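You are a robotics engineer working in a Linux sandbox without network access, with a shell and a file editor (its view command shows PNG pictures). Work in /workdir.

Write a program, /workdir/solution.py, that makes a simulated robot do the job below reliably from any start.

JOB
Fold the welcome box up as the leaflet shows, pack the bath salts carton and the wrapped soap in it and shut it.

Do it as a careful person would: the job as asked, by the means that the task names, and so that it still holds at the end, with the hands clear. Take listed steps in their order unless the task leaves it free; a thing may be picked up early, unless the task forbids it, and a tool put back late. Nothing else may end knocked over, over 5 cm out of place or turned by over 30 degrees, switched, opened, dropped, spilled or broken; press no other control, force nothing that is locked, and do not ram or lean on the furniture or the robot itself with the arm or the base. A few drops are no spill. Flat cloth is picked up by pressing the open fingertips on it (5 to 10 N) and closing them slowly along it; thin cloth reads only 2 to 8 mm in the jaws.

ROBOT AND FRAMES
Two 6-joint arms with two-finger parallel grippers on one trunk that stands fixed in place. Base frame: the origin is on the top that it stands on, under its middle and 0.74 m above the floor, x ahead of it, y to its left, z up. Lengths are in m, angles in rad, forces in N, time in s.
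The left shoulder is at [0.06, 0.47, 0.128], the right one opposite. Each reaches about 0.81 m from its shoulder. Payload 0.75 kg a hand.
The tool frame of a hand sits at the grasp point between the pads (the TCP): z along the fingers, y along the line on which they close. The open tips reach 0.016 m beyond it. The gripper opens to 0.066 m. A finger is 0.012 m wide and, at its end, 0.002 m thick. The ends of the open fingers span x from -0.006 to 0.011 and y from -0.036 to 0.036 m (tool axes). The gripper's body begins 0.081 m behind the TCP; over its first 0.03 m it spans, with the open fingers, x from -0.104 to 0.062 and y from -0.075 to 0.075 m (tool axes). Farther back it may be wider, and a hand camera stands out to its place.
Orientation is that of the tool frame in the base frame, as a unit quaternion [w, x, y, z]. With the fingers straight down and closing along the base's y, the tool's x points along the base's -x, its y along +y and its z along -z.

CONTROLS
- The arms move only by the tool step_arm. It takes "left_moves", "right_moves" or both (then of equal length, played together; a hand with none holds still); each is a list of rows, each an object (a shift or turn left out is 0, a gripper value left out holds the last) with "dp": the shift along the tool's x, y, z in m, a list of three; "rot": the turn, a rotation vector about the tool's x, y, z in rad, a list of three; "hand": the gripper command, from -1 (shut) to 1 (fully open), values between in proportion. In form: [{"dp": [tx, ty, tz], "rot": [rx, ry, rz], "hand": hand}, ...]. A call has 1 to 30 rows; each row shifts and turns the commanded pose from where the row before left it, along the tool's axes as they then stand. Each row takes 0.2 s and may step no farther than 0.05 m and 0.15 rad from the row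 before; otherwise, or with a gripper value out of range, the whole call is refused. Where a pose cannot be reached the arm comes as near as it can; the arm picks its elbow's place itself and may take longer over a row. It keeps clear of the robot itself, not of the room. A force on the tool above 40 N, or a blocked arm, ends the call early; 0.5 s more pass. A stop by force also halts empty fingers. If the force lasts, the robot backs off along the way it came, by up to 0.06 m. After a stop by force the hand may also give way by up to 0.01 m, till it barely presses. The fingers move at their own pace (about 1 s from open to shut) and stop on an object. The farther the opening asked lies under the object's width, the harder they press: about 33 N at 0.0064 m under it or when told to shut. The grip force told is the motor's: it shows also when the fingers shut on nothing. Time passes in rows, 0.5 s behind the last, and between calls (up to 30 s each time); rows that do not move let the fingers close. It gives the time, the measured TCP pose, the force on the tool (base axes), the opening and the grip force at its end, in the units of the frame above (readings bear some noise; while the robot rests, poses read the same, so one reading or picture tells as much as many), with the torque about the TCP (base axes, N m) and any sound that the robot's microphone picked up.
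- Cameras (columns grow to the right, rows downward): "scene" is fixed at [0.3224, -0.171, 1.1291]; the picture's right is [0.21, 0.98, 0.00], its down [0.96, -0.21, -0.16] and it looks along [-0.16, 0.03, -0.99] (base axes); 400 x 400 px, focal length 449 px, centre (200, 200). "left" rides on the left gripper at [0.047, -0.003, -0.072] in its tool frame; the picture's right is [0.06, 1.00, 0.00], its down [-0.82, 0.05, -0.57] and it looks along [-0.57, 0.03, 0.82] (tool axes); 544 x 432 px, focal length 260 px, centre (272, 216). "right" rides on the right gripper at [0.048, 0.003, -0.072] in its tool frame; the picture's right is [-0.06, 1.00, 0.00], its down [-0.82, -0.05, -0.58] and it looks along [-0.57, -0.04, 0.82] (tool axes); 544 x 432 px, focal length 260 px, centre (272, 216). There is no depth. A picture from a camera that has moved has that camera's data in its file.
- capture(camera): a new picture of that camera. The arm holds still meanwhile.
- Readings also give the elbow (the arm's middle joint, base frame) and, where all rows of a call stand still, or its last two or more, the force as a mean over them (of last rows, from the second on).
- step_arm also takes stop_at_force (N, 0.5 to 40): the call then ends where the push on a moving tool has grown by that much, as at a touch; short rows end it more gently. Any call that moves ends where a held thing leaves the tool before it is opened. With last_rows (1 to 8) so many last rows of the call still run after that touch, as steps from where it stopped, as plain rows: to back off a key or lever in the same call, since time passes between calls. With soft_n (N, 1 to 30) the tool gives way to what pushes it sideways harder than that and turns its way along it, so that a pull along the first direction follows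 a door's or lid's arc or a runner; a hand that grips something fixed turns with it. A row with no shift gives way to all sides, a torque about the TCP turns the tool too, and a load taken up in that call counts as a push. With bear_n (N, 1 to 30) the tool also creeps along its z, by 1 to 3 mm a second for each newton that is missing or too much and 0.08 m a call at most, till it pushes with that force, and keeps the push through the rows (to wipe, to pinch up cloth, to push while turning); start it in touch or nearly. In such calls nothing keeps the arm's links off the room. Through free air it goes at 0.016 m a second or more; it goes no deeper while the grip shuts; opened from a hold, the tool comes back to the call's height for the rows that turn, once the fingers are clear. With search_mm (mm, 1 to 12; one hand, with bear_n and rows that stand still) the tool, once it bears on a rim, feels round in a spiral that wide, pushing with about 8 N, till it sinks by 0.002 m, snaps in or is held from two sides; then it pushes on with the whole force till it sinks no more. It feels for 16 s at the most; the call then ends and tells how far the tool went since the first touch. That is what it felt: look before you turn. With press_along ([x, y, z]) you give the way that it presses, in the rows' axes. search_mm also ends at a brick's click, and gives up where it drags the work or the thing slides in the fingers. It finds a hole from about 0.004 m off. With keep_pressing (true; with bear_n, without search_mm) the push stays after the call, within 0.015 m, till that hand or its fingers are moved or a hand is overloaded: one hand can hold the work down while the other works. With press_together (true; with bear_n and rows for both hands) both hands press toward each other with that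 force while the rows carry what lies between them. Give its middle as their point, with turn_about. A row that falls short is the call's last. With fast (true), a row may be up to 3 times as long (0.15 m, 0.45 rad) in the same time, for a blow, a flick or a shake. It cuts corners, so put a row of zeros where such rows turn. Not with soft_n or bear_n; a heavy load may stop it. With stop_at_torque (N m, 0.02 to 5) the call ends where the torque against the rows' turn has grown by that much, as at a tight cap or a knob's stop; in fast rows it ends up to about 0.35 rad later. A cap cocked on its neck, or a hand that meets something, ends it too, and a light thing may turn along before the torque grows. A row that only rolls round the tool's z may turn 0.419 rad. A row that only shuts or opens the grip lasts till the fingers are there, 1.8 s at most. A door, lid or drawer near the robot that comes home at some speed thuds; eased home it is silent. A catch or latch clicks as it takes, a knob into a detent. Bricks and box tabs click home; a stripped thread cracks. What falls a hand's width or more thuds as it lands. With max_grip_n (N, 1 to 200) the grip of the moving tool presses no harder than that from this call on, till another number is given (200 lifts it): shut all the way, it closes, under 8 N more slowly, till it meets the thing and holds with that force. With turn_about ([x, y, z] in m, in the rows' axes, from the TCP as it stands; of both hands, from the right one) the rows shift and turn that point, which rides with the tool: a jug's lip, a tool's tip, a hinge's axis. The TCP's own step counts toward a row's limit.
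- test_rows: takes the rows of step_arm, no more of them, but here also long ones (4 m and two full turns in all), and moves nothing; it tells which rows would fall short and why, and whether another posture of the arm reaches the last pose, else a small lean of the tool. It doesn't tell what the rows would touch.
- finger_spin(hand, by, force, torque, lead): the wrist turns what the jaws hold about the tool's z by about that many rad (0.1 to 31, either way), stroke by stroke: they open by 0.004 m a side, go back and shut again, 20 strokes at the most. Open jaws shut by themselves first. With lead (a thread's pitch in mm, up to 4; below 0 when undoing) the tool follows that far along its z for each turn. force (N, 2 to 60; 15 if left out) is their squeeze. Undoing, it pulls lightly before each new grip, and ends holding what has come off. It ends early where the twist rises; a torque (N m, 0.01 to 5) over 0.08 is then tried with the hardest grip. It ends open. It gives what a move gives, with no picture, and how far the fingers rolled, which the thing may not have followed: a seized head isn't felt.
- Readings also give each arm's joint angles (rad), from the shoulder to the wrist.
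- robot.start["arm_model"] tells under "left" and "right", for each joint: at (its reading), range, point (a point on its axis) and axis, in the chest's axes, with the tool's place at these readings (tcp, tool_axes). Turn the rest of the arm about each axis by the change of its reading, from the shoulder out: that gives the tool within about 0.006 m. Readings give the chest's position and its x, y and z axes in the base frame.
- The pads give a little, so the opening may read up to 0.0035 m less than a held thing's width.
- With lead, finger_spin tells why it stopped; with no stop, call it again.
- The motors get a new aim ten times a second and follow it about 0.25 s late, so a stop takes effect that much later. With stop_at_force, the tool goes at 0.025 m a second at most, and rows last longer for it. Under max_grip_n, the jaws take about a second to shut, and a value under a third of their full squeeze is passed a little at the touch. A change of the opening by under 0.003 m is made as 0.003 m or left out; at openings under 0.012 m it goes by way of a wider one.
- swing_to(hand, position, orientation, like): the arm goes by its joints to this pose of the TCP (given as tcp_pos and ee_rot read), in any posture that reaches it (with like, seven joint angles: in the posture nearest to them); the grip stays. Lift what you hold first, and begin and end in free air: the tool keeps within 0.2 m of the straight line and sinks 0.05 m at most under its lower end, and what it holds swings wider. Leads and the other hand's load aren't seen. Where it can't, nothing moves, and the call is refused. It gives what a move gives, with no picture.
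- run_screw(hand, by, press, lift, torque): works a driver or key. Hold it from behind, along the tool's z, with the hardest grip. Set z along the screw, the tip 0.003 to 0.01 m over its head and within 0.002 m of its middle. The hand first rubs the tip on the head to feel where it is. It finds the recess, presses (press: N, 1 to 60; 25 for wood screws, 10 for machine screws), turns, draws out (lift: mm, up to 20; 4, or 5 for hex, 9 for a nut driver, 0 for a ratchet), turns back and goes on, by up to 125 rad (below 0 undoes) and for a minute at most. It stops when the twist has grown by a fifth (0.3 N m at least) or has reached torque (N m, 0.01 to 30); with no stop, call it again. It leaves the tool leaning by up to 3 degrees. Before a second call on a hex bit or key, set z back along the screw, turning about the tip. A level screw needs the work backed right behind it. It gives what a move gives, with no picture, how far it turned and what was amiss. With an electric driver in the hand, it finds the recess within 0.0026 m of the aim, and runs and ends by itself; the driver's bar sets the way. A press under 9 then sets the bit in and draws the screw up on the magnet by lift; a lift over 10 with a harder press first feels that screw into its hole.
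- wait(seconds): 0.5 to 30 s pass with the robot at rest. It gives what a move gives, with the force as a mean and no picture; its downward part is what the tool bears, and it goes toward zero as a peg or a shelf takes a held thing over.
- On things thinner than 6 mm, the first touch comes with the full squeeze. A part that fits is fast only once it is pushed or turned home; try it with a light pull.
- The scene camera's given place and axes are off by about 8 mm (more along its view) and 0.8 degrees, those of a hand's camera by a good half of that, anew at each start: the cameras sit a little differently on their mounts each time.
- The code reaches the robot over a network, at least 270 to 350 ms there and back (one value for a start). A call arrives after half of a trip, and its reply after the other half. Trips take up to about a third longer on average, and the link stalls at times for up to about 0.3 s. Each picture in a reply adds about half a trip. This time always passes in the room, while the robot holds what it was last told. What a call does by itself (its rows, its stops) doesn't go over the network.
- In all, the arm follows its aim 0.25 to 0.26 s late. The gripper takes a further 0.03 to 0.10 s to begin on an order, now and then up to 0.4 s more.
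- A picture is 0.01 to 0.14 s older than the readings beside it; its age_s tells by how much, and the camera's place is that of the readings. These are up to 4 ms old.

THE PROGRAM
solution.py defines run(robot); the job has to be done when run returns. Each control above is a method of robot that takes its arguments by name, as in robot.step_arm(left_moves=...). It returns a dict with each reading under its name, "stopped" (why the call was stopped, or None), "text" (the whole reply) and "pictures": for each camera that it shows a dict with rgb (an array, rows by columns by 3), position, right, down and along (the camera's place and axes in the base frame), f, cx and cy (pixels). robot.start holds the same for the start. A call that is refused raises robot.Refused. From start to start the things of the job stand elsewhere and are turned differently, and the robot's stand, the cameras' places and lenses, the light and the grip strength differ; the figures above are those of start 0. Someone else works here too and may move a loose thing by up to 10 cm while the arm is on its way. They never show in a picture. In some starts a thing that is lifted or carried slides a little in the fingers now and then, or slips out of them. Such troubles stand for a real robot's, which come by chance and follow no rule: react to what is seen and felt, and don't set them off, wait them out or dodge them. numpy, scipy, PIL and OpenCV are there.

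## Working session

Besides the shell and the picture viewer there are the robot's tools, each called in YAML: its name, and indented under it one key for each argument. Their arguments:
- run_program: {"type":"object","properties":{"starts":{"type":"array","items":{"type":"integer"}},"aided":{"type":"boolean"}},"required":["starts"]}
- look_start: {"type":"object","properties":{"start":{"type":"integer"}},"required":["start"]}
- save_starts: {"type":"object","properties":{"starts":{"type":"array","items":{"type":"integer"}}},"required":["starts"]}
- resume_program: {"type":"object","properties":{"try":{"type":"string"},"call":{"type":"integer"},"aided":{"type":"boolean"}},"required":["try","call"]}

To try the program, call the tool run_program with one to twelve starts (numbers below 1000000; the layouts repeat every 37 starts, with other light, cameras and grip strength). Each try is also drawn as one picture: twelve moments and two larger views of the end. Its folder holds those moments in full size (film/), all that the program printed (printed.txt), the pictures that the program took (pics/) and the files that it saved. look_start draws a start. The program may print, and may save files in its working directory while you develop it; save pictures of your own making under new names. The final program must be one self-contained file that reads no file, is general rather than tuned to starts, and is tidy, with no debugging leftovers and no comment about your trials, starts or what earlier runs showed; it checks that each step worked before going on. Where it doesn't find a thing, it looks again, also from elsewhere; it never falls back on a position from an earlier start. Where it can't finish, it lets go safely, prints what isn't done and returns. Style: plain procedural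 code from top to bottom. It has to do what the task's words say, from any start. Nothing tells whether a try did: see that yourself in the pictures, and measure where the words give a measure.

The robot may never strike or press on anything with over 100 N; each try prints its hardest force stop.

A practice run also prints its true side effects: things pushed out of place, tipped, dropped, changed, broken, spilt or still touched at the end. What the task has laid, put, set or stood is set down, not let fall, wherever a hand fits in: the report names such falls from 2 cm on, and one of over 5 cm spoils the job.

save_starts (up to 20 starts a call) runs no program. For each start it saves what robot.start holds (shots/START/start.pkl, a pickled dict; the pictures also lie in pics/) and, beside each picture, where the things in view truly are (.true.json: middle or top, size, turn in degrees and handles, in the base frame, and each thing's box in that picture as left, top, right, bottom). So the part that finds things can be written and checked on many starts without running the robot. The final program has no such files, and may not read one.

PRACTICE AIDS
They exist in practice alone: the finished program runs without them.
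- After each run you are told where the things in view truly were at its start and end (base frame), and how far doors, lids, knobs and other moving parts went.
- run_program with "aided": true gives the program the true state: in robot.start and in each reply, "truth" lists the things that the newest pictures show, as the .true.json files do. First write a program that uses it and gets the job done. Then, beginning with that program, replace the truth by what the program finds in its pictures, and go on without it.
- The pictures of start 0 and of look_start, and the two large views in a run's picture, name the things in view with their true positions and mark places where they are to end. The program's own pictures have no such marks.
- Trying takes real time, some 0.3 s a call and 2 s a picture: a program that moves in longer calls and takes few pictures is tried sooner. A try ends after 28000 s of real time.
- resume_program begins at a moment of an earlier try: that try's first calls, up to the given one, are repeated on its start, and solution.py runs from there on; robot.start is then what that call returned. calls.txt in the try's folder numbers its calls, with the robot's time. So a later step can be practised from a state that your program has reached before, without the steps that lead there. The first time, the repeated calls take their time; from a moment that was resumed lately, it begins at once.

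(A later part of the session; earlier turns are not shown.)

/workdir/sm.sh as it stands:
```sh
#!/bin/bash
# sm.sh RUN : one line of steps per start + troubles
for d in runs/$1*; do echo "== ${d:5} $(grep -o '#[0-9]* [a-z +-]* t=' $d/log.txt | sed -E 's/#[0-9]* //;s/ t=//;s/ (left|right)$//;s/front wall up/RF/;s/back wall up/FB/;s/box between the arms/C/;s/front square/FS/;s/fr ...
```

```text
truly, at the start (base frame, m): welcome box middle [0.034, -0.189, 0.001], turned -111.0 degrees; bath salts carton middle [0.131, 0.118, 0.009], turned 22.0 degrees; welcome box inside top [0.038, -0.19, 0.002], turned -111.0 degrees; wrapped soap middle [0.348, 0.056, 0.009], turned 54.0 degrees; welcome box left lid wing middle [0.228, -0.158, 0.001], turned to 0.0 degrees (shut 90.0, open 0.0); welcome box left back ear middle [0.151, -0.118, 0.001], turned to 0.0 degrees (shut 90.0, open 0.0); welcome box left inner wall middle [0.098, -0.025, 0.001], turned to 0.0 degrees (shut 90.0, open 0.0); welcome box left wall top middle [0.087, -0.053, 0.001], turned to 0.0 degrees (shut 90.0, open 0.0); welcome box left outer wall middle [0.076, -0.082, 0.001], turned to -0.0 degrees (shut 90.0, open 0.0); welcome box lid middle [0.191, -0.249, 0.001], turned to -0.0 degrees (shut 90.0, open 0.0); leaflet middle [0.534, -0.198, 0.133], turned -91.0 degrees; welcome box tuck flap middle [0.266, -0.278, 0.001], turned to -0.0 degrees (shut 90.0, open 0.0); welcome box back wall middle [0.113, -0.219, 0.001], turned to -0.0 degrees (shut 90.0, open 0.0); welcome box left front ear middle [-0.004, -0.058, 0.001], turned to -0.0 degrees (shut 90.0, open 0.0); welcome box right lid wing middle [0.157, -0.342, 0.001], turned to 0.0 degrees (shut 90.0, open 0.0); welcome box right back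 ear middle [0.073, -0.319, 0.001], turned to 0.0 degrees (shut 90.0, open 0.0)
truly, at the end (base frame, m): welcome box left wall top middle [0.188, 0.07, 0.058], turned to 84.0 degrees (shut 90.0, open 0.0); welcome box right wall top middle [0.185, -0.097, 0.058], turned to 88.5 degrees (shut 90.0, open 0.0); welcome box left lid wing middle [0.187, 0.06, 0.035], turned to 99.9 degrees (shut 90.0, open 0.0); welcome box left outer wall middle [0.188, 0.072, 0.03], turned to 89.5 degrees (shut 90.0, open 0.0); welcome box right lid wing middle [0.184, -0.088, 0.035], turned to 99.2 degrees (shut 90.0, open 0.0); welcome box left inner wall middle [0.188, 0.067, 0.031], turned to 95.2 degrees (shut 90.0, open 0.0); welcome box right outer wall middle [0.185, -0.1, 0.03], turned to 89.5 degrees (shut 90.0, open 0.0); welcome box right inner wall middle [0.185, -0.095, 0.03], turned to 91.1 degrees (shut 90.0, open 0.0); welcome box lid middle [0.186, -0.014, 0.056], turned to 90.9 degrees (shut 90.0, open 0.0); welcome box front wall middle [0.13, -0.012, 0.029], turned to 89.2 degrees (shut 90.0, open 0.0); welcome box tuck flap middle [0.132, -0.012, 0.028], turned to 88.7 degrees (shut 90.0, open 0.0); welcome box back wall middle [0.242, -0.015, 0.03], turned to 91.2 degrees (shut 90.0, open 0.0); guest shampoo miniature middle [0.44, 0.25, 0.028], turned 171.0 degrees
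truly, parts that move: welcome box left lid wing turns from 90 (shut) to 0 (open) degrees: 0 at the start, -0.7 to 172 on the way, 99.9 at the end; welcome box left back ear turns from 90 (shut) to 0 (open) degrees: 0 at the start, -0.5 to 147.2 on the way, 89.5 at the end; welcome box left inner wall turns from 90 (shut) to 0 (open) degrees: 0 at the start, -0.1 to 108.7 on the way, 95.2 at the end; welcome box left wall top turns from 90 (shut) to 0 (open) degrees: 0 at the start, -0.1 to 87.4 on the way, 84 at the end; welcome box left outer wall turns from 90 (shut) to 0 (open) degrees: -0 at the start, -0.9 to 90.4 on the way, 89.5 at the end; welcome box lid turns from 90 (shut) to 0 (open) degrees: -0 at the start, -22.3 to 90.9 on the way, 90.9 at the end; welcome box tuck flap turns from 90 (shut) to 0 (open) degrees: -0 at the start, -0.7 to 120.1 on the way, 88.7 at the end; welcome box back wall turns from 90 (shut) to 0 (open) degrees: -0 at the start, -0.8 to 141 on the way, 91.2 at the end
front wall up: the wrapped soap is no longer where it was

start 224: the program ran to its end; ended at 1516 s after 887 calls; force stops 0; side effects: none; picture: runs/079_start224/film.png
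truly, at the start (base frame, m): welcome box middle [0.056, -0.204, 0.001], turned -58.0 degrees; bath salts carton middle [0.2, 0.104, 0.009], turned 129.0 degrees; welcome box inside top [0.059, -0.202, 0.002], turned -58.0 degrees; wrapped soap middle [0.361, 0.076, 0.009], turned 6.0 degrees; welcome box right inner wall middle [0.149, -0.353, 0.001], turned to 0.0 degrees (shut 90.0, open 0.0); welcome box right wall top middle [0.133, -0.327, 0.001], turned to 0.0 degrees (shut 90.0, open 0.0); welcome box right back ear middle [0.184, -0.252, 0.001], turned to 0.0 degrees (shut 90.0, open 0.0); welcome box right outer wall middle [0.117, -0.301, 0.001], turned to -0.0 degrees (shut 90.0, open 0.0); guest shampoo miniature middle [0.44, 0.25, 0.028], turned 171.0 degrees; welcome box right lid wing middle [0.252, -0.198, 0.001], turned to 0.0 degrees (shut 90.0, open 0.0); leaflet middle [0.495, -0.205, 0.133], turned -102.0 degrees; welcome box right front ear middle [0.043, -0.34, 0.001], turned to -0.0 degrees (shut 90.0, open 0.0); welcome box back wall middle [0.128, -0.159, 0.001], turned to -0.0 degrees (shut 90.0, open 0.0); welcome box lid middle [0.198, -0.115, 0.001], turned to -0.0 degrees (shut 90.0, open 0.0); welcome box tuck flap middle [0.266, -0.073, 0.001], turned to -0.0 degrees (shut 90.0, open 0.0); welcome box front wall middle [-0.015, -0.249, 0.001], turned to 0.0 degrees (shut 90.0, open 0.0)
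truly, at the end (base frame, m): welcome box left wall top middle [0.187, 0.066, 0.058], turned to 88.4 degrees (shut 90.0, open 0.0); welcome box right wall top middle [0.181, -0.101, 0.058], turned to 88.5 degrees (shut 90.0, open 0.0); welcome box left lid wing middle [0.185, 0.057, 0.035], turned to 98.3 degrees (shut 90.0, open 0.0); welcome box left outer wall middle [0.187, 0.068, 0.03], turned to 89.6 degrees (shut 90.0, open 0.0); welcome box left inner wall middle [0.186, 0.064, 0.03], turned to 91.5 degrees (shut 90.0, open 0.0); welcome box right lid wing middle [0.18, -0.092, 0.035], turned to 97.5 degrees (shut 90.0, open 0.0); welcome box right outer wall middle [0.181, -0.104, 0.03], turned to 89.5 degrees (shut 90.0, open 0.0); welcome box right inner wall middle [0.181, -0.098, 0.03], turned to 90.8 degrees (shut 90.0, open 0.0); welcome box lid middle [0.184, -0.018, 0.056], turned to 90.8 degrees (shut 90.0, open 0.0); welcome box front wall middle [0.127, -0.016, 0.029], turned to 89.1 degrees (shut 90.0, open 0.0); welcome box back wall middle [0.239, -0.019, 0.03], turned to 91.3 degrees (shut 90.0, open 0.0); guest shampoo miniature middle [0.44, 0.25, 0.028], turned 171.0 degrees; leaflet middle [0.495, -0.205, 0.133], turned -102.0 degrees
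truly, parts that move: welcome box right inner wall turns from 90 (shut) to 0 (open) degrees: 0 at the start, -7.5 to 97.8 on the way, 90.8 at the end; welcome box right wall top turns from 90 (shut) to 0 (open) degrees: 0 at the start, -8.2 to 101.1 on the way, 88.5 at the end; welcome box right back ear turns from 90 (shut) to 0 (open) degrees: 0 at the start, -0.4 to 147 on the way, 89.5 at the end; welcome box right outer wall turns from 90 (shut) to 0 (open) degrees: -0 at the start, -21 to 90.4 on the way, 89.5 at the end; welcome box right lid wing turns from 90 (shut) to 0 (open) degrees: 0 at the start, 0 to 169.3 on the way, 97.5 at the end; welcome box right front ear turns from 90 (shut) to 0 (open) degrees: -0 at the start, -27.4 to 145.5 on the way, 89.5 at the end; welcome box back wall turns from 90 (shut) to 0 (open) degrees: -0 at the start, -0.6 to 140.9 on the way, 91.3 at the end; welcome box lid turns from 90 (shut) to 0 (open) degrees: -0 at the start, -26.2 to 90.9 on the way, 90.8 at the end
front: the left arm falls short
wrapped soap packed: the left hand missed the wrapped soap

start 181: the program ran to its end; ended at 1338 s after 845 calls; force stops 0; side effects: none; picture: runs/079_start181/film.png
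truly, at the start (base frame, m): welcome box middle [0.028, -0.167, 0.001], turned -113.0 degrees; bath salts carton middle [0.07, 0.153, 0.009], turned 2.0 degrees; welcome box inside top [0.031, -0.169, 0.002], turned -113.0 degrees; wrapped soap middle [0.371, 0.151, 0.009], turned -140.0 degrees; leaflet middle [0.5, -0.201, 0.133], turned -94.0 degrees; welcome box tuck flap middle [0.256, -0.263, 0.001], turned to -0.0 degrees (shut 90.0, open 0.0); welcome box left lid wing middle [0.222, -0.141, 0.001], turned to 0.0 degrees (shut 90.0, open 0.0); welcome box left back ear middle [0.146, -0.099, 0.001], turned to 0.0 degrees (shut 90.0, open 0.0); welcome box lid middle [0.182, -0.232, 0.001], turned to -0.0 degrees (shut 90.0, open 0.0); welcome box left inner wall middle [0.096, -0.005, 0.001], turned to 0.0 degrees (shut 90.0, open 0.0); welcome box right lid wing middle [0.146, -0.324, 0.001], turned to 0.0 degrees (shut 90.0, open 0.0); welcome box left wall top middle [0.084, -0.033, 0.001], turned to 0.0 degrees (shut 90.0, open 0.0); welcome box left outer wall middle [0.072, -0.061, 0.001], turned to -0.0 degrees (shut 90.0, open 0.0); welcome box back wall middle [0.106, -0.2, 0.001], turned to -0.0 degrees (shut 90.0, open 0.0); welcome box right back ear middle [0.062, -0.299, 0.001], turned to 0.0 degrees (shut 90.0, open 0.0); welcome box left front ear middle [-0.007, -0.035, 0.001], turned to -0.0 degrees (shut 90.0, open 0.0)
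truly, at the end (base frame, m): welcome box right wall top middle [0.186, -0.092, 0.058], turned to 88.0 degrees (shut 90.0, open 0.0); welcome box left wall top middle [0.185, 0.075, 0.058], turned to 88.5 degrees (shut 90.0, open 0.0); welcome box right lid wing middle [0.185, -0.083, 0.035], turned to 98.3 degrees (shut 90.0, open 0.0); welcome box left lid wing middle [0.184, 0.066, 0.035], turned to 97.9 degrees (shut 90.0, open 0.0); welcome box right outer wall middle [0.186, -0.095, 0.03], turned to 89.5 degrees (shut 90.0, open 0.0); welcome box left outer wall middle [0.185, 0.077, 0.03], turned to 89.6 degrees (shut 90.0, open 0.0); welcome box right inner wall middle [0.186, -0.09, 0.03], turned to 91.6 degrees (shut 90.0, open 0.0); welcome box left inner wall middle [0.185, 0.073, 0.03], turned to 91.5 degrees (shut 90.0, open 0.0); welcome box lid middle [0.185, -0.009, 0.056], turned to 90.9 degrees (shut 90.0, open 0.0); welcome box front wall middle [0.129, -0.009, 0.029], turned to 89.2 degrees (shut 90.0, open 0.0); welcome box back wall middle [0.241, -0.008, 0.03], turned to 91.2 degrees (shut 90.0, open 0.0); guest shampoo miniature middle [0.44, 0.25, 0.028], turned 171.0 degrees; leaflet middle [0.5, -0.201, 0.133], turned -94.0 degrees
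truly, parts that move: welcome box tuck flap turns from 90 (shut) to 0 (open) degrees: -0 at the start, -0 to 121 on the way, 88.7 at the end; welcome box left lid wing turns from 90 (shut) to 0 (open) degrees: 0 at the start, 0 to 171.6 on the way, 97.9 at the end; welcome box left back ear turns from 90 (shut) to 0 (open) degrees: 0 at the start, -1.6 to 146 on the way, 89.5 at the end; welcome box lid turns from 90 (shut) to 0 (open) degrees: -0 at the start, -24.7 to 90.9 on the way, 90.9 at the end; welcome box left inner wall turns from 90 (shut) to 0 (open) degrees: 0 at the start, 0 to 105 on the way, 91.5 at the end; welcome box right lid wing turns from 90 (shut) to 0 (open) degrees: 0 at the start, -0.1 to 170.5 on the way, 98.3 at the end; welcome box left wall top turns from 90 (shut) to 0 (open) degrees: 0 at the start, 0 to 103.7 on the way, 88.5 at the end; welcome box left outer wall turns from 90 (shut) to 0 (open) degrees: -0 at the start, -0.8 to 90.4 on the way, 89.6 at the end
bath salts carton packed: the left hand missed the bath salts carton

start 153: the program ran to its end; ended at 1279 s after 781 calls; force stops 0; side effects: none; picture: runs/079_start153/film.png
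truly, at the start (base frame, m): welcome box middle [0.076, -0.2, 0.001], turned -105.0 degrees; bath salts carton middle [0.246, 0.149, 0.009], turned -151.0 degrees; welcome box inside top [0.08, -0.201, 0.002], turned -105.0 degrees; wrapped soap middle [0.343, 0.001, 0.009], turned -108.0 degrees; welcome box tuck flap middle [0.315, -0.265, 0.001], turned to -0.0 degrees (shut 90.0, open 0.0); welcome box right lid wing middle [0.214, -0.34, 0.001], turned to 0.0 degrees (shut 90.0, open 0.0); welcome box lid middle [0.238, -0.244, 0.001], turned to -0.0 degrees (shut 90.0, open 0.0); welcome box right back ear middle [0.128, -0.326, 0.001], turned to 0.0 degrees (shut 90.0, open 0.0); welcome box back wall middle [0.158, -0.222, 0.001], turned to -0.0 degrees (shut 90.0, open 0.0); guest shampoo miniature middle [0.44, 0.25, 0.028], turned 171.0 degrees; welcome box left lid wing middle [0.265, -0.149, 0.001], turned to 0.0 degrees (shut 90.0, open 0.0); leaflet middle [0.529, -0.168, 0.133], turned -90.0 degrees; welcome box left back ear middle [0.184, -0.118, 0.001], turned to 0.0 degrees (shut 90.0, open 0.0); welcome box right outer wall middle [0.046, -0.311, 0.001], turned to -0.0 degrees (shut 90.0, open 0.0); welcome box right wall top middle [0.038, -0.34, 0.001], turned to 0.0 degrees (shut 90.0, open 0.0); welcome box right inner wall middle [0.03, -0.37, 0.001], turned to 0.0 degrees (shut 90.0, open 0.0)
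truly, at the end (base frame, m): welcome box right wall top middle [0.186, -0.085, 0.058], turned to 88.7 degrees (shut 90.0, open 0.0); welcome box left wall top middle [0.184, 0.082, 0.058], turned to 88.7 degrees (shut 90.0, open 0.0); welcome box right lid wing middle [0.185, -0.075, 0.035], turned to 99.3 degrees (shut 90.0, open 0.0); welcome box left lid wing middle [0.183, 0.073, 0.035], turned to 98.7 degrees (shut 90.0, open 0.0); welcome box right outer wall middle [0.186, -0.087, 0.03], turned to 89.5 degrees (shut 90.0, open 0.0); welcome box left outer wall middle [0.184, 0.085, 0.03], turned to 89.6 degrees (shut 90.0, open 0.0); welcome box right inner wall middle [0.186, -0.082, 0.03], turned to 91.0 degrees (shut 90.0, open 0.0); welcome box left inner wall middle [0.184, 0.08, 0.03], turned to 91.3 degrees (shut 90.0, open 0.0); welcome box lid middle [0.185, -0.001, 0.056], turned to 91.0 degrees (shut 90.0, open 0.0); welcome box front wall middle [0.129, -0.002, 0.029], turned to 89.3 degrees (shut 90.0, open 0.0); welcome box tuck flap middle [0.131, -0.002, 0.028], turned to 88.5 degrees (shut 90.0, open 0.0); welcome box back wall middle [0.241, -0.001, 0.03], turned to 91.1 degrees (shut 90.0, open 0.0); guest shampoo miniature middle [0.44, 0.25, 0.028], turned 171.0 degrees; leaflet middle [0.529, -0.168, 0.133], turned -90.0 degrees
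truly, parts that move: welcome box tuck flap turns from 90 (shut) to 0 (open) degrees: -0 at the start, -0 to 120.9 on the way, 88.5 at the end; welcome box right lid wing turns from 90 (shut) to 0 (open) degrees: 0 at the start, 0 to 172 on the way, 99.3 at the end; welcome box lid turns from 90 (shut) to 0 (open) degrees: -0 at the start, -24.8 to 91 on the way, 91 at the end; welcome box right back ear turns from 90 (shut) to 0 (open) degrees: 0 at the start, -0.3 to 151.1 on the way, 89.5 at the end; welcome box back wall turns from 90 (shut) to 0 (open) degrees: -0 at the start, -0.1 to 139.6 on the way, 91.1 at the end; welcome box left lid wing turns from 90 (shut) to 0 (open) degrees: 0 at the start, 0 to 172 on the way, 98.7 at the end; welcome box left back ear turns from 90 (shut) to 0 (open) degrees: 0 at the start, 0 to 147.4 on the way, 89.5 at the end; welcome box right outer wall turns from 90 (shut) to 0 (open) degrees: -0 at the start, -16.8 to 90.4 on the way, 89.5 at the end

start 156: the program ran to its end; ended at 1149 s after 701 calls; force stops 0; side effects: none; picture: runs/079_start156/film.png
truly, at the start (base frame, m): welcome box middle [0.133, -0.23, 0.001], turned -61.0 degrees; bath salts carton middle [0.155, 0.139, 0.009], turned -76.0 degrees; welcome box inside top [0.137, -0.228, 0.002], turned -61.0 degrees; wrapped soap middle [0.292, 0.096, 0.009], turned -1.0 degrees; welcome box right inner wall middle [0.218, -0.384, 0.001], turned to 0.0 degrees (shut 90.0, open 0.0); welcome box right wall top middle [0.204, -0.357, 0.001], turned to 0.0 degrees (shut 90.0, open 0.0); welcome box right outer wall middle [0.189, -0.33, 0.001], turned to -0.0 degrees (shut 90.0, open 0.0); welcome box right back ear middle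 [0.258, -0.285, 0.001], turned to 0.0 degrees (shut 90.0, open 0.0); guest shampoo miniature middle [0.44, 0.25, 0.028], turned 171.0 degrees; welcome box right front ear middle [0.113, -0.365, 0.001], turned to -0.0 degrees (shut 90.0, open 0.0); welcome box right lid wing middle [0.33, -0.235, 0.001], turned to 0.0 degrees (shut 90.0, open 0.0); welcome box back wall middle [0.208, -0.189, 0.001], turned to -0.0 degrees (shut 90.0, open 0.0); welcome box front wall middle [0.06, -0.271, 0.001], turned to 0.0 degrees (shut 90.0, open 0.0); welcome box lid middle [0.28, -0.149, 0.001], turned to -0.0 degrees (shut 90.0, open 0.0); welcome box tuck flap middle [0.351, -0.11, 0.001], turned to -0.0 degrees (shut 90.0, open 0.0); leaflet middle [0.518, -0.125, 0.133], turned -86.0 degrees
truly, at the end (base frame, m): welcome box middle [0.144, -0.001, 0.048], turned -88.0 degrees; bath salts carton middle [0.036, 0.259, 0.009], turned -77.0 degrees; welcome box inside top [0.146, -0.001, 0.046], turned -88.0 degrees; wrapped soap middle [0.32, 0.216, 0.009], turned 3.0 degrees; welcome box left wall top middle [0.18, 0.121, 0.073], turned to 30.2 degrees (shut 90.0, open 0.0); welcome box right inner wall middle [0.153, -0.177, 0.051], turned to 1.1 degrees (shut 90.0, open 0.0); welcome box left inner wall middle [0.191, 0.096, 0.08], turned to 75.6 degrees (shut 90.0, open 0.0); welcome box right front ear middle [0.152, -0.088, 0.089], turned to 81.2 degrees (shut 90.0, open 0.0); welcome box left front ear middle [0.147, 0.083, 0.089], turned to 87.9 degrees (shut 90.0, open 0.0); welcome box right wall top middle [0.15, -0.147, 0.05], turned to 1.2 degrees (shut 90.0, open 0.0); welcome box left outer wall middle [0.159, 0.103, 0.06], turned to 51.6 degrees (shut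 90.0, open 0.0); welcome box right outer wall middle [0.148, -0.116, 0.049], turned to 2.2 degrees (shut 90.0, open 0.0); welcome box front wall middle [0.138, -0.002, 0.111], turned to 90.6 degrees (shut 90.0, open 0.0); welcome box left back ear middle [0.195, 0.086, 0.028], turned to 84.8 degrees (shut 90.0, open 0.0); welcome box right back ear middle [0.2, -0.086, 0.028], turned to 84.0 degrees (shut 90.0, open 0.0); welcome box left lid wing middle [0.283, 0.102, 0.005], turned to -0.9 degrees (shut 90.0, open 0.0)
truly, parts that move: welcome box right inner wall turns from 90 (shut) to 0 (open) degrees: 0 at the start, -6.8 to 1.2 on the way, 1.1 at the end; welcome box right wall top turns from 90 (shut) to 0 (open) degrees: 0 at the start, -7.5 to 1.8 on the way, 1.2 at the end; welcome box right outer wall turns from 90 (shut) to 0 (open) degrees: -0 at the start, -19.7 to 14.3 on the way, 2.2 at the end; welcome box right back ear turns from 90 (shut) to 0 (open) degrees: 0 at the start, -0.5 to 147.2 on the way, 84 at the end; welcome box right front ear turns from 90 (shut) to 0 (open) degrees: -0 at the start, -40.1 to 144.1 on the way, 81.2 at the end; welcome box right lid wing turns from 90 (shut) to 0 (open) degrees: 0 at the start, 0 to 0.7 on the way, 0.4 at the end; welcome box back wall turns from 90 (shut) to 0 (open) degrees: -0 at the start, -0.6 to 140.6 on the way, 64.3 at the end; welcome box front wall turns from 90 (shut) to 0 (open) degrees: 0 at the start, -23.7 to 156.1 on the way, 90.6 at the end
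front square: the left hand has nothing to hold the box by

start 184: the simulator could not run this start; take another
```

```bash
cd /workdir && wc -l src/*.py && ./sm.sh 079
```

```text
  127 src/kin.py
   12 src/main.py
   81 src/model.py
  371 src/motion.py
   93 src/setup.py
  874 src/steps.py
  108 src/track.py
  337 src/vision.py
 2003 total
== 079_start153 RF RF RF RF FB FB C front fe- be- fe+ be+ S- S+ pB pW w- w+ tuck q- q+ L end  t=1277
== 079_start156 RF RF RF RF FB FB C front fe- be- fe+ be+ S- C FS S- C FS FS S- S-  t=1034
560   PRINT front square: the left hand has nothing to hold the box by do_job straighten_front hold_down 
    raise Trouble("the box is not in sight")
<run_path>.Trouble: the box is not in sight
== 079_start181 RF RF RF RF RF FB FB C front fe- be- fe+ be+ S- S+ pB fB pB pW w- w+ tuck q- q+ L end  t=1336
550   PRINT bath salts carton packed: the left hand missed the bath salts carton do_job pack put 
== 079_start184 RF RF RF RF RF FB FB C C front fe- be- C fe+ be+ S- S+ pB pW w- w+  t=1104
== 079_start196 RF RF RF RF RF FB FB C C front fe- be- fe+ be+ S- C S+ pB pW w- w+ tuck q- q+ L end  t=1345
== 079_start203 RF RF RF RF RF FB FB C front fe- be- fe+ be+ S- S- S+ pB pW w- w+ tuck q- q+ L end  t=1412
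== 079_start206 RF RF RF RF FB FB C front fe- be- fe+ be+ S- S+ pB pW fW pW w- w+ tuck q- q+ L end  t=1339
== 079_start207 RF RF RF FB FB C C front C front fe- be- fe+ be+ S- S+ pB pW w- w+ tuck q- q+ L end  t=1413
243   ! ['left hand out of reach, approached as far as the arm can: row 2 (row 2: the arm would meet']
243   PRINT front: the left arm falls short do_job square_front push_over follow move 
== 079_start209 RF RF RF RF RF RF FB FB C C front fe- C be- fe+ be+ S- S- S+ pB fB pB pW w- w+ tuck q- q+ L end  t=1525
633   PRINT bath salts carton packed: the left hand missed the bath salts carton do_job pack put 
== 079_start211 RF RF RF RF RF RF FB FB C front fe- be- fe+ be+ S- S- S+ pB pW w- w+ tuck q- q+ L end  t=1432
== 079_start217 RF RF fW RF RF RF FB FB C C front fe- C be- fe+ be+ S- S- S+ pB pW w- w+ tuck q- q+ L end  t=1481
88   PRINT front wall up: the wrapped soap is no longer where it was do_job raise_front clear_way set_aside put reach_for 
== 079_start224 RF RF RF RF FB FB C C front C front fe- be- fe+ be+ S- S+ pB pW fW pW w- w+ tuck q- q+ L end  t=1514
269   ! ['left hand out of reach, approached as far as the arm can: row 3 (row 3: the arm would meet']
269   PRINT front: the left arm falls short do_job square_front push_over follow move 
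611   PRINT wrapped soap packed: the left hand missed the wrapped soap do_job pack put 
```

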